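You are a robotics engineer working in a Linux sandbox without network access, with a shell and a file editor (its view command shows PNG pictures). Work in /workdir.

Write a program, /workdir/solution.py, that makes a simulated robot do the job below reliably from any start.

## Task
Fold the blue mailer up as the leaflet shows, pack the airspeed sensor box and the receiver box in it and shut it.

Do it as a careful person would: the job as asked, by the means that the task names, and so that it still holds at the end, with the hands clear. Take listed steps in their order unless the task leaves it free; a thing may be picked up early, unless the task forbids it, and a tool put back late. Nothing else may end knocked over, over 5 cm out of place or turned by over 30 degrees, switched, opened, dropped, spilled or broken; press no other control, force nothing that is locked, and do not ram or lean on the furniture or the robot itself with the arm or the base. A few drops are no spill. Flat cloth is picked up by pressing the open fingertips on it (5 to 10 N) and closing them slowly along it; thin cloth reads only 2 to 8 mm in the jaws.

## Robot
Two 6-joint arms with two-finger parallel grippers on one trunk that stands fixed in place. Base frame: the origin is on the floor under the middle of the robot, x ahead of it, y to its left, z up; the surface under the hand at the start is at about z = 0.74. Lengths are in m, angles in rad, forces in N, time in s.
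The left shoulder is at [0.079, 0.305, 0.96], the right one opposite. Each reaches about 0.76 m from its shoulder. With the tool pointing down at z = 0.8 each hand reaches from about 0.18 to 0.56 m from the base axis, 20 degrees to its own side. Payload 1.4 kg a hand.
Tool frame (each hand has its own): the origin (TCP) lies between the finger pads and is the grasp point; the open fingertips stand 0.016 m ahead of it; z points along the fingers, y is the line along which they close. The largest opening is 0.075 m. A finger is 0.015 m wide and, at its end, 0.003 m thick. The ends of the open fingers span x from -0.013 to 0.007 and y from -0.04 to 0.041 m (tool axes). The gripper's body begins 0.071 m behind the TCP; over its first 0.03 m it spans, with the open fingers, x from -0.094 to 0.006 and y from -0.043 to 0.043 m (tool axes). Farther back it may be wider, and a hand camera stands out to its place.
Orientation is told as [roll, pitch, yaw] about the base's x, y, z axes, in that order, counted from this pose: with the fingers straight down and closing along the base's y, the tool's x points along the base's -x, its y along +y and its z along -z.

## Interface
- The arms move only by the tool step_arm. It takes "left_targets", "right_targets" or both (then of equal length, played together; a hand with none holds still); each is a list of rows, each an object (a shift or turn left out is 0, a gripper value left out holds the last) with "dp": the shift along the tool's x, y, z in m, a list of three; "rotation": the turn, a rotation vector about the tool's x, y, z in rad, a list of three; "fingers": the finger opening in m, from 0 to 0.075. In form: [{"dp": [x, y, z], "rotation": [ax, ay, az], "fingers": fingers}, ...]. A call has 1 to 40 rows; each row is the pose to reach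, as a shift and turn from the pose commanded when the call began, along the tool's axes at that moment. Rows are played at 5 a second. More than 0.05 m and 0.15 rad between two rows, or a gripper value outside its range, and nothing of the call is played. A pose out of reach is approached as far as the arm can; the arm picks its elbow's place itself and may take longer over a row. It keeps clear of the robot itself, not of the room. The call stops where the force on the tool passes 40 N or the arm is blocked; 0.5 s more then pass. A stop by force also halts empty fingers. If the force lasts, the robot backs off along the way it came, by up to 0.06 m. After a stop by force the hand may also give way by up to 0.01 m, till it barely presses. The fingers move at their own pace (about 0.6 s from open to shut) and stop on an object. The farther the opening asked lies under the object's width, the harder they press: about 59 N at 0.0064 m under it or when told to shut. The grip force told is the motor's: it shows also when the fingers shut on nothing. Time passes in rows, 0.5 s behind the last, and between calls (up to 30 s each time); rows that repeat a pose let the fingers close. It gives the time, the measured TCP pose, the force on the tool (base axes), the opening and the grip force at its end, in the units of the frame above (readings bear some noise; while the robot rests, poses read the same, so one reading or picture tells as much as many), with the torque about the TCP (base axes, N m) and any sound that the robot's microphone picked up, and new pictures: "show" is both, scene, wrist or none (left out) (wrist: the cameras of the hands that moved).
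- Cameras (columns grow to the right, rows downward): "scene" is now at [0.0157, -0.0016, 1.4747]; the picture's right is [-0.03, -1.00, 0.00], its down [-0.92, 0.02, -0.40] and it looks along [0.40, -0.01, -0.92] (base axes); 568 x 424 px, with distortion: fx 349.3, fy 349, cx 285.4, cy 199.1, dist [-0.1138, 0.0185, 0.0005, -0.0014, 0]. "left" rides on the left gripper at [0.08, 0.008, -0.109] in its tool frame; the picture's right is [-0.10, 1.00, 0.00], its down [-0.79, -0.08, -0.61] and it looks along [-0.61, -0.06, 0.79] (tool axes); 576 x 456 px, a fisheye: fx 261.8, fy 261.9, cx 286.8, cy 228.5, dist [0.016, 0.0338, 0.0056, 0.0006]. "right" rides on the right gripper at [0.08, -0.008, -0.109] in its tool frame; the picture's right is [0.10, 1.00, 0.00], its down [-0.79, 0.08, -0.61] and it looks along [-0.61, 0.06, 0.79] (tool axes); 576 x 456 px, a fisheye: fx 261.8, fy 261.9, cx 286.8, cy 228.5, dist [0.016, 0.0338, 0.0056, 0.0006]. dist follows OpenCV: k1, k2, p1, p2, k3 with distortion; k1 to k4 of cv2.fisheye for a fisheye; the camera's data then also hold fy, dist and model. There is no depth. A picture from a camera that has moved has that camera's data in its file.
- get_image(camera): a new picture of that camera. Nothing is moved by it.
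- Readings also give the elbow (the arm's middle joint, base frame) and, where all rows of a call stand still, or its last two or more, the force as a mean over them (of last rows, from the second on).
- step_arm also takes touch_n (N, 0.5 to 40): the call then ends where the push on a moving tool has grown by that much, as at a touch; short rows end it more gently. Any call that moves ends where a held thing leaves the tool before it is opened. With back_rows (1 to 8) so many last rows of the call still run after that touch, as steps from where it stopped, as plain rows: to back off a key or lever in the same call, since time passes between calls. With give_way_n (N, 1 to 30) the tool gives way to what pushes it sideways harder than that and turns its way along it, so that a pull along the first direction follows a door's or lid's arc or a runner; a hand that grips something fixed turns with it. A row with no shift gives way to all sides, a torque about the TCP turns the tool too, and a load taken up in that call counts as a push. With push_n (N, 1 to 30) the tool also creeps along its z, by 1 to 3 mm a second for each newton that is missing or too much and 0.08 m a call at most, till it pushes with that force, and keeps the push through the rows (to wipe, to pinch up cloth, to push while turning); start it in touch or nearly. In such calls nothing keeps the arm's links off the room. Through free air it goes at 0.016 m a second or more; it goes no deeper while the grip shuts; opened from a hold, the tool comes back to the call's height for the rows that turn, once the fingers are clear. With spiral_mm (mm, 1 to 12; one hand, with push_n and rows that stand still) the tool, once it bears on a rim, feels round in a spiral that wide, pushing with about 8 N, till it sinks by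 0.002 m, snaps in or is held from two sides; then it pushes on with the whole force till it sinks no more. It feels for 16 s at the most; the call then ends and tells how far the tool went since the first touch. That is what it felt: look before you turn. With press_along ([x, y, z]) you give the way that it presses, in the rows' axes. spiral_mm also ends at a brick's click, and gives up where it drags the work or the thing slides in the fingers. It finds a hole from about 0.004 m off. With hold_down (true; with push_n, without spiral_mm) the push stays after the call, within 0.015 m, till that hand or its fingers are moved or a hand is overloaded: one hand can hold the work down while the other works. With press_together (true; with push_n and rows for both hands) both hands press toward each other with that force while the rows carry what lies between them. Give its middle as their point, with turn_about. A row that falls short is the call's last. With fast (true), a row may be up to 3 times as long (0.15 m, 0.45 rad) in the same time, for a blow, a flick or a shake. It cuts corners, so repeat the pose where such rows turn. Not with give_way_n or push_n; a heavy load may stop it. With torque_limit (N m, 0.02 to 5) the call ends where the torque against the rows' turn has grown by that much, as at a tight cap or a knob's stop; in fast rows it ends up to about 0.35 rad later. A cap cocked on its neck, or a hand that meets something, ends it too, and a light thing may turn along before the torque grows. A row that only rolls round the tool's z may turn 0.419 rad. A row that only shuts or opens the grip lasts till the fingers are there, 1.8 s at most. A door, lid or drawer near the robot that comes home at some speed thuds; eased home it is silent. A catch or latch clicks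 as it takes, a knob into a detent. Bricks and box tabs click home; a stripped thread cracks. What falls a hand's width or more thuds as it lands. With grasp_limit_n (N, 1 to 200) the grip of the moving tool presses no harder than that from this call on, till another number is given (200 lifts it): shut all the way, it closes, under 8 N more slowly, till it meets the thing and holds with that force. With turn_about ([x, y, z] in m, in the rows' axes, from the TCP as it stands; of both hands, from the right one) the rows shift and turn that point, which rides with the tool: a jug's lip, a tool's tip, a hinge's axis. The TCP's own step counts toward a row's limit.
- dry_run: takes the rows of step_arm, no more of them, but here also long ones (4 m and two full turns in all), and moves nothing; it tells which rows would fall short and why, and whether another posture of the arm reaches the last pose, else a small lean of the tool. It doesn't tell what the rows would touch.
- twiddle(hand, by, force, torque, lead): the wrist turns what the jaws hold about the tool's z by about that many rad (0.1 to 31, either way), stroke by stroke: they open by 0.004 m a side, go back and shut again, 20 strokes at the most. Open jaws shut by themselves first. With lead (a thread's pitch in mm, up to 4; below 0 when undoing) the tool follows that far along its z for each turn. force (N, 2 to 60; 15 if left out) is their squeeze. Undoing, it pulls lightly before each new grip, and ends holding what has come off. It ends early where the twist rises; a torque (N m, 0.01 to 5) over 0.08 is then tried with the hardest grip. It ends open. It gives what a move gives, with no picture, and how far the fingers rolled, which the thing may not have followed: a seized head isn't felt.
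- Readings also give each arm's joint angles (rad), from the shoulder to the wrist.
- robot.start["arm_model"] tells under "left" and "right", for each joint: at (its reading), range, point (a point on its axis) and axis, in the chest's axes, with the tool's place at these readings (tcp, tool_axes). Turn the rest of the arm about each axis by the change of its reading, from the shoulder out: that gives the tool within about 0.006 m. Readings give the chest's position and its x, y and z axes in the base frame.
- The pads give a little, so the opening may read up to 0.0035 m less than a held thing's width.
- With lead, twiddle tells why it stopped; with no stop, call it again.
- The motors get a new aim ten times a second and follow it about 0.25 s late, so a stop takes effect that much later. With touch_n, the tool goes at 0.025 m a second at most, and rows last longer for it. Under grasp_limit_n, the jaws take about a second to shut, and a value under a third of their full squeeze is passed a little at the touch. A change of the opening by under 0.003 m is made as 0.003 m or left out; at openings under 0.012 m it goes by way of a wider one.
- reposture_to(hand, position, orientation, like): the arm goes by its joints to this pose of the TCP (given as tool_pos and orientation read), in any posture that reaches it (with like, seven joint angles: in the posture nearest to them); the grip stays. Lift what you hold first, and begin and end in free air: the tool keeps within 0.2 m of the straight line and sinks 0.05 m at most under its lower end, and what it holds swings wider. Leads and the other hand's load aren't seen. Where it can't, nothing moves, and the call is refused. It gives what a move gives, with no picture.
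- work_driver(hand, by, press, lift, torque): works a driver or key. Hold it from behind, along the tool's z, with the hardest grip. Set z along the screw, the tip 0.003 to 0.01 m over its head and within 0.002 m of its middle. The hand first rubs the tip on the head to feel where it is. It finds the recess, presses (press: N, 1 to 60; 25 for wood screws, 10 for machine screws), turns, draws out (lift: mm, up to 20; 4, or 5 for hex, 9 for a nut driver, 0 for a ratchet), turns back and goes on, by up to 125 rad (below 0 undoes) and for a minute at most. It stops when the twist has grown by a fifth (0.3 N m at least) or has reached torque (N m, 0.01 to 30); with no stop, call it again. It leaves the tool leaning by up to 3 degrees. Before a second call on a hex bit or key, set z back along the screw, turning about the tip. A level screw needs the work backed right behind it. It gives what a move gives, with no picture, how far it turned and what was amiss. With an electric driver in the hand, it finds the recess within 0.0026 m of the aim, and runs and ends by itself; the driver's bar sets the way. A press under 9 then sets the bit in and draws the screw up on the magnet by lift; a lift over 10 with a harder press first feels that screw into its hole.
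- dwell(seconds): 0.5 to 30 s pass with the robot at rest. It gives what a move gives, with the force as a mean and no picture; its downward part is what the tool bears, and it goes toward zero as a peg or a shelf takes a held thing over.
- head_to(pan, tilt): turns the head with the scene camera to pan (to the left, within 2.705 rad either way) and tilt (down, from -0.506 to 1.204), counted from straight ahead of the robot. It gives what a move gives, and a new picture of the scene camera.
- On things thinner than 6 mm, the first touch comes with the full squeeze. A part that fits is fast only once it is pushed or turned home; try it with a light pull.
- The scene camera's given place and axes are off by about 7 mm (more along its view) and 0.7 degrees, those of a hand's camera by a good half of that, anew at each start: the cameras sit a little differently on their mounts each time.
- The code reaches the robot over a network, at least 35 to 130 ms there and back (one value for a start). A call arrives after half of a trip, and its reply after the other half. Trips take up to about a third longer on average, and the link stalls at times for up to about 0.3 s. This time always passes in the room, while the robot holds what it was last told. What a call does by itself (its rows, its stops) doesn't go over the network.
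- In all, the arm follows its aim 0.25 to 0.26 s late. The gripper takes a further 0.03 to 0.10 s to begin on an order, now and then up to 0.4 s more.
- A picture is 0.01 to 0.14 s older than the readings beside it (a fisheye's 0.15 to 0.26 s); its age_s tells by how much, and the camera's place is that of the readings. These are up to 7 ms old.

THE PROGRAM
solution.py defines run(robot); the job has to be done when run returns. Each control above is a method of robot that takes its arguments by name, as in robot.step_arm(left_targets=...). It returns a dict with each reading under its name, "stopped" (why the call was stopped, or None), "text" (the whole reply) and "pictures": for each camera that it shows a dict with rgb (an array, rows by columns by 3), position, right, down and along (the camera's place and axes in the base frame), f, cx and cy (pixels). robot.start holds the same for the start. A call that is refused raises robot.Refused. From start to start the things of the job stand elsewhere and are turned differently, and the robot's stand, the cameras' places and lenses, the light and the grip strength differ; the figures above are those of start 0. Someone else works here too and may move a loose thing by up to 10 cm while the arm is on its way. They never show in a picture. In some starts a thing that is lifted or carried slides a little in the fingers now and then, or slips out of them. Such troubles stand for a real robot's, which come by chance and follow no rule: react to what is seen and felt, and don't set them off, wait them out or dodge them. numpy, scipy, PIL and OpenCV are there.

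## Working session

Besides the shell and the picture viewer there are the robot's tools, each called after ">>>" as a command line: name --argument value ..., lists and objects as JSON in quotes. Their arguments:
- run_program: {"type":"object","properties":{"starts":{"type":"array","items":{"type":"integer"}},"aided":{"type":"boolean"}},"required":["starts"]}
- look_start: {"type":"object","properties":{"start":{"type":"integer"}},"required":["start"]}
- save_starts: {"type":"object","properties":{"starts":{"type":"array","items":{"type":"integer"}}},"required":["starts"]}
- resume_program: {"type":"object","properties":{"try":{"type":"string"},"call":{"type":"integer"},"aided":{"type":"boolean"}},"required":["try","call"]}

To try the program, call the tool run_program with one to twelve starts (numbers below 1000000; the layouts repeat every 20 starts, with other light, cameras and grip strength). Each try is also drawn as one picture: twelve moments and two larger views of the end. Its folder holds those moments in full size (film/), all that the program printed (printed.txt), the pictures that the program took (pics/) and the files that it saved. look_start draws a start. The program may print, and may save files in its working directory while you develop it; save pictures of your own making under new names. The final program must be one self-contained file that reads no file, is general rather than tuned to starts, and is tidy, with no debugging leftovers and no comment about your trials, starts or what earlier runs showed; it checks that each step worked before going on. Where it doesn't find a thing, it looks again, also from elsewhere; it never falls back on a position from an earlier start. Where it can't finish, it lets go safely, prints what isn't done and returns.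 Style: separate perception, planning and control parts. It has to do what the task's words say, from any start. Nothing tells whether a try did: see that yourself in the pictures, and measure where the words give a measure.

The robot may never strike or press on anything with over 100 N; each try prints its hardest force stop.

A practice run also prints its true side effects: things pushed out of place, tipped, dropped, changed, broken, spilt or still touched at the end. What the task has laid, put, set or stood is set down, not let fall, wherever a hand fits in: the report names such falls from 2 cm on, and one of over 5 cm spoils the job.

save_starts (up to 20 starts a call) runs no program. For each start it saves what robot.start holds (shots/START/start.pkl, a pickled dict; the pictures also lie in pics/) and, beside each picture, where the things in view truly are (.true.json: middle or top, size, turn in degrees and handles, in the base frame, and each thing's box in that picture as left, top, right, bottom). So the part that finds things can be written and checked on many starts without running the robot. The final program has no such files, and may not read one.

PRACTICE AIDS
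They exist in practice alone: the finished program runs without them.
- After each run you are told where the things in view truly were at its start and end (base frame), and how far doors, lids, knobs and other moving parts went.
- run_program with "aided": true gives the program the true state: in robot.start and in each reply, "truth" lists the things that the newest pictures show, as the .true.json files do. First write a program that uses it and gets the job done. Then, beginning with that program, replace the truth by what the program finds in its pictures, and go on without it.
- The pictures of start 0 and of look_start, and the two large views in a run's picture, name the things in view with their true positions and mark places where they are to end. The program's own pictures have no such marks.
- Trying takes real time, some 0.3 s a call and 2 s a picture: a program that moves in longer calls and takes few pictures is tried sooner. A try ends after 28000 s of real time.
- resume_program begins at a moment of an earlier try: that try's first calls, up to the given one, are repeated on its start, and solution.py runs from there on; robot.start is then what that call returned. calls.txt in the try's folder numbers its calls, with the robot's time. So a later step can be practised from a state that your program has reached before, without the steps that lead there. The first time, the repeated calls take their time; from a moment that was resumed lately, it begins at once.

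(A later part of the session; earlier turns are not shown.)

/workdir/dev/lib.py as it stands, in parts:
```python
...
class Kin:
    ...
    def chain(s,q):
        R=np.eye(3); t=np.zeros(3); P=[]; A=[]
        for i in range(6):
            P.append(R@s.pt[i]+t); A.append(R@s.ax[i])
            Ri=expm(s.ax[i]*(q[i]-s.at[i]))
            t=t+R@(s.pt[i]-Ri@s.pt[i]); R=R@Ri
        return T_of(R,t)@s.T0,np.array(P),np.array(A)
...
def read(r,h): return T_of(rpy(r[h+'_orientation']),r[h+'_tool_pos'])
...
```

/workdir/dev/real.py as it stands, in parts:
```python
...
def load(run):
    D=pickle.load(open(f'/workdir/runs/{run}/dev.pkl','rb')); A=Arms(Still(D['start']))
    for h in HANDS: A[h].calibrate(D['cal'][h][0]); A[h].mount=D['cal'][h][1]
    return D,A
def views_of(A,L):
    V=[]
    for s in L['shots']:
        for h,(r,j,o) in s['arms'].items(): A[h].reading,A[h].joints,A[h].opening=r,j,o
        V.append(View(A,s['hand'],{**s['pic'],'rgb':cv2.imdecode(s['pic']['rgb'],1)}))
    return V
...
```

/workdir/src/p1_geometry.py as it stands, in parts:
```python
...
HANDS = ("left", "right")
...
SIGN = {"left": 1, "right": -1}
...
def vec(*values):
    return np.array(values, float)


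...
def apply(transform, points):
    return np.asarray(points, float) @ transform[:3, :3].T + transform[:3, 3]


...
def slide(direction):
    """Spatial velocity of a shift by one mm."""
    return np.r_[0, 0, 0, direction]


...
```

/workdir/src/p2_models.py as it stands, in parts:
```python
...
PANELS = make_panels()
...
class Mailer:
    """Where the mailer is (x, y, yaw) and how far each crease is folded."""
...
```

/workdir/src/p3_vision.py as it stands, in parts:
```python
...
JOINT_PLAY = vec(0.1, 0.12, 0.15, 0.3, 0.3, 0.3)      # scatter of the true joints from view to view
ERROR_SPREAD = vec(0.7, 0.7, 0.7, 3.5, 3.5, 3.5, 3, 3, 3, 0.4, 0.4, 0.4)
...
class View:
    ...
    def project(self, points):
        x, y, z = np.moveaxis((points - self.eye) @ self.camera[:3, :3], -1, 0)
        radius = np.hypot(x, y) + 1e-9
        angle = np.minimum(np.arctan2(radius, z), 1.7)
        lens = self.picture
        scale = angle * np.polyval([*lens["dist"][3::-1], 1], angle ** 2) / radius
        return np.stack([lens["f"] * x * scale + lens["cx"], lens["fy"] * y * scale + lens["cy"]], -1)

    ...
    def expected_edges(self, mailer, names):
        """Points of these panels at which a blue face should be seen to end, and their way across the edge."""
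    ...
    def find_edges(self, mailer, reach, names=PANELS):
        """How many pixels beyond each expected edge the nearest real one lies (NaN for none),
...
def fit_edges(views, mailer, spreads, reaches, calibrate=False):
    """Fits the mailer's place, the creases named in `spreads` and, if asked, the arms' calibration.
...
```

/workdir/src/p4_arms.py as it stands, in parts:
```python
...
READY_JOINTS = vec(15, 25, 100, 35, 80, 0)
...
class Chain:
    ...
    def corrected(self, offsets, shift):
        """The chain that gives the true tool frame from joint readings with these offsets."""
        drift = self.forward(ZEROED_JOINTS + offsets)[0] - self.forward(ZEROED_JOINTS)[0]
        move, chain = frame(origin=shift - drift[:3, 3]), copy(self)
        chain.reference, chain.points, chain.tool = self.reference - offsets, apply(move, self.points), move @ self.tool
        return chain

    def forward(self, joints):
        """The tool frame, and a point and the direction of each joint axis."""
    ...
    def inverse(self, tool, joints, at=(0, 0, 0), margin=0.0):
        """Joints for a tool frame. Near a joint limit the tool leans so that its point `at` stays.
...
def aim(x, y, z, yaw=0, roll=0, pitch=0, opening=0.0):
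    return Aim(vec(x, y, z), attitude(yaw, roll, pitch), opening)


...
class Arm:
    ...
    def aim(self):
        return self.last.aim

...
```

>>> run_program --starts '[0,3,6,10]'

```text
start 0: the program ran to its end; ended at 89 s after 58 calls; force stops 0; side effects: none; picture: runs/079_start0/film.png
truly, at the start (base frame, m): blue mailer middle [0.315, -0.169, 0.741], turned -75.0 degrees; airspeed sensor box middle [0.493, 0.107, 0.749], turned -1.0 degrees; blue mailer inside top [0.319, -0.168, 0.743], turned -75.0 degrees; receiver box middle [0.515, -0.366, 0.749], turned -86.0 degrees; spruce stringer middle [0.367, 0.372, 0.758], turned 0.0 degrees; carbon tube middle [0.367, 0.412, 0.759], turned 0.0 degrees; leading edge strip middle [0.367, 0.325, 0.765], turned 0.0 degrees; strip holder middle [0.367, 0.33, 0.75], turned -90.0 degrees; trailing edge strip middle [0.367, 0.262, 0.76], turned 0.0 degrees; battery pack middle [0.357, -0.515, 0.75], turned -86.0 degrees; clamp bar middle [0.337, -0.665, 0.746], turned -90.0 degrees; blue mailer right front ear middle [0.262, -0.303, 0.741], turned to -0.0 degrees (shut 90.0, open 0.0); blue mailer right inner wall middle [0.367, -0.356, 0.741], turned to 0.0 degrees (shut 90.0, open 0.0); blue mailer right wall top middle [0.358, -0.323, 0.741], turned to 0.0 degrees (shut 90.0, open 0.0); autopilot middle [0.462, -0.515, 0.748], turned -180.0 degrees; blue mailer right outer wall middle [0.348, -0.29, 0.741], turned to -0.0 degrees (shut 90.0, open 0.0)
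truly, at the end (base frame, m): blue mailer middle [0.309, -0.173, 0.741], turned -75.0 degrees; airspeed sensor box middle [0.493, 0.107, 0.749], turned -1.0 degrees; blue mailer inside top [0.313, -0.172, 0.743], turned -75.0 degrees; receiver box middle [0.515, -0.366, 0.749], turned -86.0 degrees; blue mailer back wall middle [0.394, -0.15, 0.741], turned to -0.0 degrees (shut 90.0, open 0.0); blue mailer left inner wall middle [0.259, 0.015, 0.742], turned to 0.0 degrees (shut 90.0, open 0.0); blue mailer left wall top middle [0.267, -0.018, 0.742], turned to 0.0 degrees (shut 90.0, open 0.0); blue mailer front wall middle [0.224, -0.195, 0.742], turned to 0.0 degrees (shut 90.0, open 0.0); blue mailer right back ear middle [0.422, -0.261, 0.742], turned to 0.0 degrees (shut 90.0, open 0.0); blue mailer right outer wall middle [0.341, -0.293, 0.741], turned to -0.0 degrees (shut 90.0, open 0.0); blue mailer left back ear middle [0.363, -0.039, 0.742], turned to 0.0 degrees (shut 90.0, open 0.0); blue mailer left outer wall middle [0.277, -0.052, 0.742], turned to 0.0 degrees (shut 90.0, open 0.0); blue mailer lid middle [0.477, -0.127, 0.741], turned to 0.0 degrees (shut 90.0, open 0.0); blue mailer right wall top middle [0.35, -0.327, 0.741], turned to 0.0 degrees (shut 90.0, open 0.0); blue mailer right front ear middle [0.255, -0.306, 0.742], turned to 0.0 degrees (shut 90.0, open 0.0); blue mailer left front ear middle [0.195, -0.084, 0.742], turned to 0.0 degrees (shut 90.0, open 0.0)
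truly, parts that move: blue mailer right front ear turns from 90 (shut) to 0 (open) degrees: -0 at the start, -0 to -0 on the way, 0 at the end; blue mailer right inner wall turns from 90 (shut) to 0 (open) degrees: 0 at the start, 0 to 0 on the way, 0 at the end; blue mailer right wall top turns from 90 (shut) to 0 (open) degrees: 0 at the start, 0 to 0 on the way, 0 at the end; blue mailer right outer wall turns from 90 (shut) to 0 (open) degrees: -0 at the start, -0 to -0 on the way, -0 at the end; blue mailer back wall turns from 90 (shut) to 0 (open) degrees: -0 at the start, -0 to -0 on the way, -0 at the end; blue mailer front wall turns from 90 (shut) to 0 (open) degrees: 0 at the start, 0 to 0 on the way, 0 at the end; blue mailer right back ear turns from 90 (shut) to 0 (open) degrees: 0 at the start, 0 to 0 on the way, 0 at the end; blue mailer left outer wall turns from 90 (shut) to 0 (open) degrees: -0 at the start, -0 to -0 on the way, 0 at the end
0 survey @0 t0
   [ 316.3 -168.3   15.2] [268. -68.   5.] [array([497., 107.,   0.]), array([ 516. , -366. ,   94.5])]
1 touches @30 t31
left [7.3 6.9 8.2 9.9 9.3 6.4 6.3 8.1] mz 0.2 [ 0.1 -0.1 -3.1] [ 0.2  0.1 -1.1]
right [2.6 1.4 3.1 4.9 3.8 0.4 0.5 2.8] mz 8.1 [-0.  -1.8 -1.3] [-0.3 -1.1 -0.5]
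None []

start 3: the program ran to its end; ended at 84 s after 58 calls; force stops 0; side effects: none; picture: runs/079_start3/film.png
truly, at the start (base frame, m): blue mailer middle [0.306, 0.028, 0.741], turned -102.0 degrees; airspeed sensor box middle [0.511, 0.203, 0.749], turned -154.0 degrees; blue mailer inside top [0.31, 0.027, 0.743], turned -102.0 degrees; receiver box middle [0.5, -0.211, 0.749], turned -60.0 degrees; carbon tube middle [0.367, 0.562, 0.759], turned 0.0 degrees; spruce stringer middle [0.367, 0.522, 0.758], turned 0.0 degrees; leading edge strip middle [0.367, 0.475, 0.765], turned 0.0 degrees; strip holder middle [0.367, 0.48, 0.75], turned -90.0 degrees; trailing edge strip middle [0.367, 0.412, 0.76], turned 0.0 degrees; clamp bar middle [0.337, -0.515, 0.746], turned -90.0 degrees; battery pack middle [0.357, -0.365, 0.75], turned -86.0 degrees; autopilot middle [0.462, -0.365, 0.748], turned -180.0 degrees; peg strip middle [0.337, -0.665, 0.749], turned -90.0 degrees; satellite antenna middle [0.552, -0.365, 0.773], turned -90.0 degrees; blue mailer left inner wall middle [0.346, 0.218, 0.741], turned to 0.0 degrees (shut 90.0, open 0.0); blue mailer right inner wall middle [0.265, -0.162, 0.741], turned to 0.0 degrees (shut 90.0, open 0.0)
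truly, at the end (base frame, m): blue mailer middle [0.301, 0.026, 0.741], turned -102.0 degrees; airspeed sensor box middle [0.511, 0.203, 0.749], turned -154.0 degrees; blue mailer inside top [0.305, 0.025, 0.743], turned -102.0 degrees; receiver box middle [0.5, -0.211, 0.749], turned -60.0 degrees; blue mailer front wall middle [0.215, 0.044, 0.742], turned to 0.0 degrees (shut 90.0, open 0.0); blue mailer left front ear middle [0.24, 0.156, 0.742], turned to 0.0 degrees (shut 90.0, open 0.0); blue mailer right back ear middle [0.362, -0.104, 0.742], turned to 0.0 degrees (shut 90.0, open 0.0); blue mailer right outer wall middle [0.275, -0.096, 0.742], turned to 0.0 degrees (shut 90.0, open 0.0); blue mailer right wall top middle [0.268, -0.13, 0.742], turned to 0.1 degrees (shut 90.0, open 0.0); blue mailer back wall middle [0.387, 0.008, 0.741], turned to -0.0 degrees (shut 90.0, open 0.0); blue mailer left outer wall middle [0.327, 0.148, 0.742], turned to 0.0 degrees (shut 90.0, open 0.0); blue mailer right inner wall middle [0.261, -0.164, 0.742], turned to 0.0 degrees (shut 90.0, open 0.0); blue mailer right lid wing middle [0.45, -0.113, 0.742], turned to 0.0 degrees (shut 90.0, open 0.0); blue mailer left wall top middle [0.334, 0.182, 0.742], turned to 0.2 degrees (shut 90.0, open 0.0); blue mailer right front ear middle [0.192, -0.068, 0.742], turned to 0.0 degrees (shut 90.0, open 0.0); blue mailer lid middle [0.472, -0.01, 0.742], turned to 0.0 degrees (shut 90.0, open 0.0)
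truly, parts that move: blue mailer left inner wall turns from 90 (shut) to 0 (open) degrees: 0 at the start, 0 to 0 on the way, 0 at the end; blue mailer right inner wall turns from 90 (shut) to 0 (open) degrees: 0 at the start, 0 to 0 on the way, 0 at the end; blue mailer left wall top turns from 90 (shut) to 0 (open) degrees: 0 at the start, 0 to 0.2 on the way, 0.2 at the end; blue mailer left outer wall turns from 90 (shut) to 0 (open) degrees: -0 at the start, -0 to -0 on the way, 0 at the end; blue mailer right wall top turns from 90 (shut) to 0 (open) degrees: 0 at the start, 0 to 0.1 on the way, 0.1 at the end; blue mailer right back ear turns from 90 (shut) to 0 (open) degrees: 0 at the start, 0 to 0 on the way, 0 at the end; blue mailer left front ear turns from 90 (shut) to 0 (open) degrees: -0 at the start, -0 to -0 on the way, 0 at the end; blue mailer right outer wall turns from 90 (shut) to 0 (open) degrees: -0 at the start, -0 to -0 on the way, 0 at the end
0 survey @0 t0
   [306.1  27.8 -12. ] [268.   0.   5.] [array([512., 204.,  23.]), array([ 501. , -211. ,  120.8])]
1 touches @30 t29
left [4.8 4.2 5.1 6.5 5.5 1.4 2.8 5.2] mz -2.7 [-1.5  0.1  0.9] [ 1.5 -0.4  2.4]
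right [5.6 4.9 6.5 7.8 6.9 1.5 5.  6.3] mz -0.8 [-0.1 -0.2 -0.8] [0.4 0.  0.1]
None

start 6: the program ran to its end; ended at 39 s after 35 calls; force stops 1, the hardest at 40 N; side effects: none; picture: runs/079_start6/film.png
truly, at the start (base frame, m): blue mailer middle [0.351, -0.069, 0.741], turned -64.0 degrees; airspeed sensor box middle [0.612, 0.164, 0.749], turned 10.0 degrees; blue mailer inside top [0.355, -0.067, 0.743], turned -64.0 degrees; receiver box middle [0.599, -0.231, 0.749], turned 15.0 degrees; leading edge strip middle [0.417, 0.425, 0.765], turned 0.0 degrees; blue mailer right front ear middle [0.324, -0.21, 0.741], turned to -0.0 degrees (shut 90.0, open 0.0); spruce stringer middle [0.417, 0.472, 0.758], turned 0.0 degrees; strip holder middle [0.417, 0.43, 0.75], turned -90.0 degrees; carbon tube middle [0.417, 0.512, 0.759], turned 0.0 degrees; trailing edge strip middle [0.417, 0.362, 0.76], turned 0.0 degrees; blue mailer right outer wall middle [0.406, -0.181, 0.741], turned to -0.0 degrees (shut 90.0, open 0.0); blue mailer right wall top middle [0.422, -0.212, 0.741], turned to 0.0 degrees (shut 90.0, open 0.0); blue mailer right inner wall middle [0.437, -0.243, 0.741], turned to 0.0 degrees (shut 90.0, open 0.0); blue mailer front wall middle [0.272, -0.107, 0.741], turned to 0.0 degrees (shut 90.0, open 0.0); blue mailer right back ear middle [0.48, -0.134, 0.741], turned to 0.0 degrees (shut 90.0, open 0.0); battery pack middle [0.407, -0.415, 0.75], turned -86.0 degrees
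truly, at the end (base frame, m): blue mailer middle [0.351, -0.069, 0.742], turned -64.0 degrees; airspeed sensor box middle [0.612, 0.164, 0.749], turned 10.0 degrees; blue mailer inside top [0.355, -0.067, 0.743], turned -64.0 degrees; receiver box middle [0.599, -0.231, 0.749], turned 15.0 degrees; blue mailer left back ear middle [0.379, 0.073, 0.742], turned to 0.0 degrees (shut 90.0, open 0.0); blue mailer right outer wall middle [0.406, -0.181, 0.742], turned to 0.0 degrees (shut 90.0, open 0.0); blue mailer left outer wall middle [0.296, 0.044, 0.742], turned to 0.0 degrees (shut 90.0, open 0.0); blue mailer right front ear middle [0.324, -0.21, 0.742], turned to 0.0 degrees (shut 90.0, open 0.0); blue mailer back wall middle [0.43, -0.03, 0.742], turned to -0.0 degrees (shut 90.0, open 0.0); blue mailer right wall top middle [0.422, -0.212, 0.742], turned to -0.0 degrees (shut 90.0, open 0.0); blue mailer left wall top middle [0.281, 0.075, 0.742], turned to -0.0 degrees (shut 90.0, open 0.0); blue mailer front wall middle [0.272, -0.107, 0.742], turned to 0.0 degrees (shut 90.0, open 0.0); blue mailer right back ear middle [0.48, -0.134, 0.742], turned to 0.0 degrees (shut 90.0, open 0.0); blue mailer right inner wall middle [0.437, -0.243, 0.742], turned to -0.0 degrees (shut 90.0, open 0.0); blue mailer left lid wing middle [0.462, 0.103, 0.742], turned to 0.0 degrees (shut 90.0, open 0.0); blue mailer left inner wall middle [0.266, 0.106, 0.742], turned to -0.0 degrees (shut 90.0, open 0.0)
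truly, parts that move: blue mailer right front ear turns from 90 (shut) to 0 (open) degrees: -0 at the start, -0 to -0 on the way, 0 at the end; blue mailer right outer wall turns from 90 (shut) to 0 (open) degrees: -0 at the start, -0 to -0 on the way, 0 at the end; blue mailer right wall top turns from 90 (shut) to 0 (open) degrees: 0 at the start, 0 to 0 on the way, -0 at the end; blue mailer right inner wall turns from 90 (shut) to 0 (open) degrees: 0 at the start, 0 to 0 on the way, -0 at the end; blue mailer front wall turns from 90 (shut) to 0 (open) degrees: 0 at the start, 0 to 0 on the way, 0 at the end; blue mailer right back ear turns from 90 (shut) to 0 (open) degrees: 0 at the start, 0 to 0 on the way, 0 at the end; blue mailer left inner wall turns from 90 (shut) to 0 (open) degrees: 0 at the start, 0 to 0 on the way, -0 at the end; blue mailer left wall top turns from 90 (shut) to 0 (open) degrees: 0 at the start, 0 to 0 on the way, -0 at the end
0 survey @0 t0
   [351.1 -68.7  25.9] [268.   0.   5.] [array([619. , 164.5,  12. ]), array([ 599. , -232. ,   14.5])]
1 touches @30 t28
  !! 35 ['stops so far: 1, the hardest at 40 N', 'stopped in row 5 (left hand): the force on the tool passed its limit at 40 N (the readings are from after the ']
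FAILED 35 Trouble('stopped in row 5 (left hand): the force on the tool passed its limit at 40 N (the readings are from after the stop); the commanded pose is now the measured one')

start 10: the program ran to its end; ended at 87 s after 58 calls; force stops 0; side effects: none; picture: runs/079_start10/film.png
truly, at the start (base frame, m): blue mailer middle [0.247, -0.039, 0.741], turned -82.0 degrees; airspeed sensor box middle [0.432, 0.213, 0.749], turned 91.0 degrees; blue mailer inside top [0.251, -0.039, 0.743], turned -82.0 degrees; receiver box middle [0.446, -0.272, 0.749], turned 84.0 degrees; blue mailer left outer wall middle [0.229, 0.084, 0.741], turned to -0.0 degrees (shut 90.0, open 0.0); blue mailer left back ear middle [0.316, 0.087, 0.741], turned to 0.0 degrees (shut 90.0, open 0.0); blue mailer left wall top middle [0.224, 0.119, 0.741], turned to 0.0 degrees (shut 90.0, open 0.0); blue mailer left inner wall middle [0.219, 0.153, 0.741], turned to 0.0 degrees (shut 90.0, open 0.0); blue mailer back wall middle [0.334, -0.027, 0.741], turned to -0.0 degrees (shut 90.0, open 0.0); battery pack middle [0.307, -0.465, 0.75], turned -86.0 degrees; blue mailer left front ear middle [0.145, 0.062, 0.741], turned to -0.0 degrees (shut 90.0, open 0.0); blue mailer left lid wing middle [0.405, 0.09, 0.741], turned to 0.0 degrees (shut 90.0, open 0.0); blue mailer front wall middle [0.16, -0.052, 0.741], turned to 0.0 degrees (shut 90.0, open 0.0); blue mailer lid middle [0.42, -0.014, 0.741], turned to -0.0 degrees (shut 90.0, open 0.0); clamp bar middle [0.287, -0.615, 0.746], turned -90.0 degrees; autopilot middle [0.412, -0.465, 0.748], turned -180.0 degrees
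truly, at the end (base frame, m): blue mailer middle [0.238, -0.034, 0.742], turned -84.0 degrees; airspeed sensor box middle [0.432, 0.213, 0.749], turned 91.0 degrees; blue mailer inside top [0.242, -0.034, 0.743], turned -84.0 degrees; receiver box middle [0.446, -0.272, 0.749], turned 84.0 degrees; blue mailer left outer wall middle [0.224, 0.09, 0.742], turned to 0.0 degrees (shut 90.0, open 0.0); blue mailer left wall top middle [0.22, 0.125, 0.742], turned to 0.0 degrees (shut 90.0, open 0.0); blue mailer left inner wall middle [0.217, 0.159, 0.742], turned to 0.0 degrees (shut 90.0, open 0.0); blue mailer right back ear middle [0.336, -0.139, 0.742], turned to 0.0 degrees (shut 90.0, open 0.0); blue mailer left front ear middle [0.139, 0.071, 0.742], turned to 0.0 degrees (shut 90.0, open 0.0); blue mailer left back ear middle [0.311, 0.09, 0.742], turned to 0.0 degrees (shut 90.0, open 0.0); blue mailer right outer wall middle [0.251, -0.158, 0.742], turned to 0.0 degrees (shut 90.0, open 0.0); blue mailer right lid wing middle [0.423, -0.12, 0.742], turned to 0.0 degrees (shut 90.0, open 0.0); blue mailer right wall top middle [0.255, -0.193, 0.742], turned to 0.0 degrees (shut 90.0, open 0.0); blue mailer right inner wall middle [0.259, -0.227, 0.742], turned to 0.0 degrees (shut 90.0, open 0.0); blue mailer back wall middle [0.325, -0.025, 0.742], turned to -0.0 degrees (shut 90.0, open 0.0); blue mailer front wall middle [0.15, -0.044, 0.742], turned to -0.0 degrees (shut 90.0, open 0.0)
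truly, parts that move: blue mailer left outer wall turns from 90 (shut) to 0 (open) degrees: -0 at the start, -0 to -0 on the way, 0 at the end; blue mailer left back ear turns from 90 (shut) to 0 (open) degrees: 0 at the start, 0 to 0 on the way, 0 at the end; blue mailer left wall top turns from 90 (shut) to 0 (open) degrees: 0 at the start, 0 to 0 on the way, 0 at the end; blue mailer left inner wall turns from 90 (shut) to 0 (open) degrees: 0 at the start, 0 to 0 on the way, 0 at the end; blue mailer back wall turns from 90 (shut) to 0 (open) degrees: -0 at the start, -0 to -0 on the way, -0 at the end; blue mailer left front ear turns from 90 (shut) to 0 (open) degrees: -0 at the start, -0 to -0 on the way, 0 at the end; blue mailer left lid wing turns from 90 (shut) to 0 (open) degrees: 0 at the start, 0 to 0 on the way, 0 at the end; blue mailer front wall turns from 90 (shut) to 0 (open) degrees: 0 at the start, 0 to 0 on the way, -0 at the end
0 survey @0 t0
   [247.2 -39.1   8.2] [268.  -4.   5.] [array([433.5, 214. ,  90. ]), array([ 446.5, -272.5,   82.5])]
1 touches @30 t30
left [6.5 5.7 6.7 8.1 7.5 3.6 4.6 7.1] mz 1.3 [-0.3 -0.8  1. ] [-0.1 -0.9  0.9]
right [4.4 3.7 4.8 6.6 5.6 3.  3.5 5.1] mz 3.1 [-0.   0.4  0.7] [0.4 0.4 0.8]
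None
```

```bash
cd /workdir && python - <<'E'
import pickle,numpy as np
np.set_printoptions(precision=1,suppress=True,linewidth=200)
for r in ('079_start6','079_start0','079_start3'):
    D=pickle.load(open(f'runs/{r}/dev.pkl','rb'))
    for t in D['trace']:
        if t['n']>27 and (r=='079_start6' or np.abs(t['hands']['left'][2]).max()>5): print(r,t['n'],[(v[0],v[1],v[2][2],v[4]) for v in t['hands'].values()])
print(pickle.load(open(f'runs/079_start6/dev.pkl','rb'))['cal'])
E
```

```text
079_start6 28 [(array([300., 230., 170.]), array([ 0.1, -2.4,  0.9]), np.float64(0.0), [0.9, -0.8, 0.1]), (array([ 300., -230.,  170.]), array([ 3.1,  0.5, -2.6]), np.float64(0.0), [0.5, -0.1, 0.7])]
079_start6 31 [(array([371.1,  25. ,  45. ]), array([-0. ,  0.3, -2.4]), np.float64(0.0), [-3.7, 3.1, 0.4]), (array([ 371.1, -145. ,   45. ]), array([-1.2, -0.2,  0.5]), np.float64(0.0), [-0.4, -0.7, 1.1])]
079_start6 32 [(array([371.1,  25. ,   5. ]), array([-0.1, -0.5,  4.8]), np.float64(-3.0), [2.0, -0.6, 6.0]), (array([ 371.1, -145. ,    5. ]), array([-2.3, -0.4,  0.4]), np.float64(-3.0), [-0.6, 0.5, 4.4])]
079_start6 33 [(array([371.1,  25. ,  45. ]), array([-0.8, -1. , -0.5]), np.float64(0.0), [-2.5, 3.0, 0.7]), (array([ 371.1, -145. ,   45. ]), array([1.1, 1.5, 1.8]), np.float64(0.0), [2.5, 1.1, -1.6])]
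079_start6 34 [(array([371.1,  25. ,  45. ]), array([-0.5, -1.3, -0.2]), np.float64(0.0), [-0.1, 0.3, -0.5]), (array([ 371.1, -145. ,   45. ]), array([0.8, 1.6, 1.6]), np.float64(0.0), [0.6, -0.1, -0.8])]
079_start0 35 [(array([336.3,  25. ,   5. ]), array([-0.5,  0.2,  1.9]), np.float64(-10.0), [0.3, -0.7, 11.5]), (array([ 336.3, -145. ,    5. ]), array([-0.2, -0.2, -1. ]), np.float64(-10.0), [-0.3, 0.7, 11.0])]
079_start0 47 [(array([336.3,  55. ,   5. ]), array([-4.6,  4.6,  1.4]), np.float64(-20.0), [-2.7, 2.2, 26.0]), (array([ 336.3, -175. ,    5. ]), array([-4.7,  0.6, -2. ]), np.float64(-20.0), [-0.8, 0.6, 20.8])]
079_start3 35 [(array([330. , 112.8,   5. ]), array([-1.3,  1.5,  1.8]), np.float64(-10.0), [0.5, -0.8, 13.1]), (array([330. , -57.2,   5. ]), array([-1.5, -0.7,  2.5]), np.float64(-10.0), [0.8, 0.3, 13.1])]
079_start3 47 [(array([330. , 142.8,   5. ]), array([-5.8,  3.3, -1. ]), np.float64(-20.0), [-2.5, 0.9, 25.9]), (array([330. , -87.2,   5. ]), array([-5.8, -4.9, -0.9]), np.float64(-20.0), [-2.9, -2.5, 26.5])]
{'left': (array([-0.4, -0.1,  0.1,  0.9, -1.1, -2.5, -0.5, -1.2,  3. , -0.1,  0.3,  0. ]), array([-4.8,  1.2, -5.5, -0. , -0.2, -0.1])), 'right': (array([-0.6, -0.6,  0.2, -4. , -1.6,  2.3,  0.5,  1.2, -0.3,  0.3, -0.1, -0.2]), array([ 0.2, -0.4,  6.4,  0. ,  0. , -0.4]))}
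```

```bash
cd /workdir && cat > tmp/t22.py <<'E'
exec(open('/workdir/dev/real.py').read())
obs={0:(2.1,-2.6),3:(-.4,.4),10:(1.3,-.8),6:(2,-2.4)}
for s in obs:
    D,A=load(f'079_start{s}'); V=[v for L in D['looks'][:10] for v in views_of(A,L)]; m=Mailer(D['states'][30][1][0]['mailer'][2]['place'])
    m,share,_=fit_edges(V,m,{},(5,3,3),calibrate=True); print(s,share.round(2),m.place)
    for h,o in zip(HANDS,obs[s]):
        arm=A[h]; Vh=[v for v in V if v.arm is arm]; J=[];R=[]
        for k,v in enumerate(Vh):
            f,w,_=v.find_edges(m,3); ok=np.abs(f)<2; tool=arm.chain.forward(v.joints)[0]; ray=apply(tool,vec(5,0,13))-v.eye; ray/=norm(ray)
            j=np.zeros((len(f),15+6*len(Vh))); j[:,:12]=-w@v.error_twists.T; j[:,12]=-w@slide(ray); j[:,14]=w@slide(Z)
            p=v.project(v.expected_edges(m,PANELS)[0]); 
            j[:,13]=1; j[:,15+6*k:21+6*k]=-w@v.joint_twists.T; J.append(j[ok]); R.append(f[ok])
        J=np.vstack(J);R=np.concatenate(R)
        for sp in ((3,1e-3,1e-3),(3,1,1e-3),(1e-3,1,1e-3)):
            spread=np.r_[ERROR_SPREAD,sp,np.tile(JOINT_PLAY,len(Vh))]; x0=np.r_[arm.errors,0,0,0,np.concatenate([v.play for v in Vh])]
            H=J.T@J/1.4**2+np.diag(spread**-2.); d=np.linalg.solve(H,J.T@R/1.4**2-x0/spread**2)
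            jt=arm.chain.inverse(aim(340,85*SIGN[h]-40,0).tool,READY_JOINTS)[0]; z0=arm.chain.forward(jt)[0][2,3]; e=arm.errors+d[:12]; z1=arm.read_chain.corrected(e[:6],e[6:9]).forward(jt)[0][2,3]
            print('  ',h,'obs',o,'pred %.1f'%(z0-z1),'ray %.1f+-%.1f bias %.2f'%(d[12],np.sqrt(inv(H)[12,12]),d[13]),end=' |')
        print()
E
python tmp/t22.py
```

```text
0 0.93 [ 316.3 -168.3   15.2]
   left obs 2.1 pred 0.8 ray -1.8+-0.8 bias 0.00 |   left obs 2.1 pred 1.0 ray -1.8+-0.8 bias 0.14 |   left obs 2.1 pred 0.2 ray -0.0+-0.0 bias 0.14 |
   right obs -2.6 pred -0.6 ray 0.9+-0.9 bias 0.00 |   right obs -2.6 pred -0.7 ray 0.8+-0.9 bias 0.06 |   right obs -2.6 pred -0.1 ray 0.0+-0.0 bias 0.07 |
3 0.93 [306.1  27.8 -12. ]
   left obs -0.4 pred -0.1 ray 0.4+-0.8 bias -0.00 |   left obs -0.4 pred -0.1 ray 0.4+-0.8 bias -0.07 |   left obs -0.4 pred 0.1 ray 0.0+-0.0 bias -0.07 |
   right obs 0.4 pred 1.1 ray -2.2+-0.7 bias 0.00 |   right obs 0.4 pred 1.1 ray -2.2+-0.7 bias 0.03 |   right obs 0.4 pred -0.0 ray -0.0+-0.0 bias 0.04 |
10 0.93 [247.2 -39.1   8.2]
   left obs 1.3 pred 0.9 ray -1.6+-0.8 bias 0.00 |   left obs 1.3 pred 0.9 ray -1.6+-0.8 bias 0.05 |   left obs 1.3 pred 0.1 ray -0.0+-0.0 bias 0.06 |
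   right obs -0.8 pred 1.1 ray -2.2+-0.8 bias -0.00 |   right obs -0.8 pred 1.1 ray -2.2+-0.8 bias -0.09 |   right obs -0.8 pred -0.1 ray -0.0+-0.0 bias -0.09 |
6 0.91 [351.1 -68.7  25.9]
   left obs 2 pred 0.3 ray -0.6+-0.7 bias 0.00 |   left obs 2 pred 0.3 ray -0.6+-0.7 bias 0.07 |   left obs 2 pred -0.0 ray -0.0+-0.0 bias 0.07 |
   right obs -2.4 pred -0.7 ray 1.4+-0.9 bias -0.00 |   right obs -2.4 pred -0.7 ray 1.5+-0.9 bias -0.04 |   right obs -2.4 pred 0.1 ray 0.0+-0.0 bias -0.02 |
```

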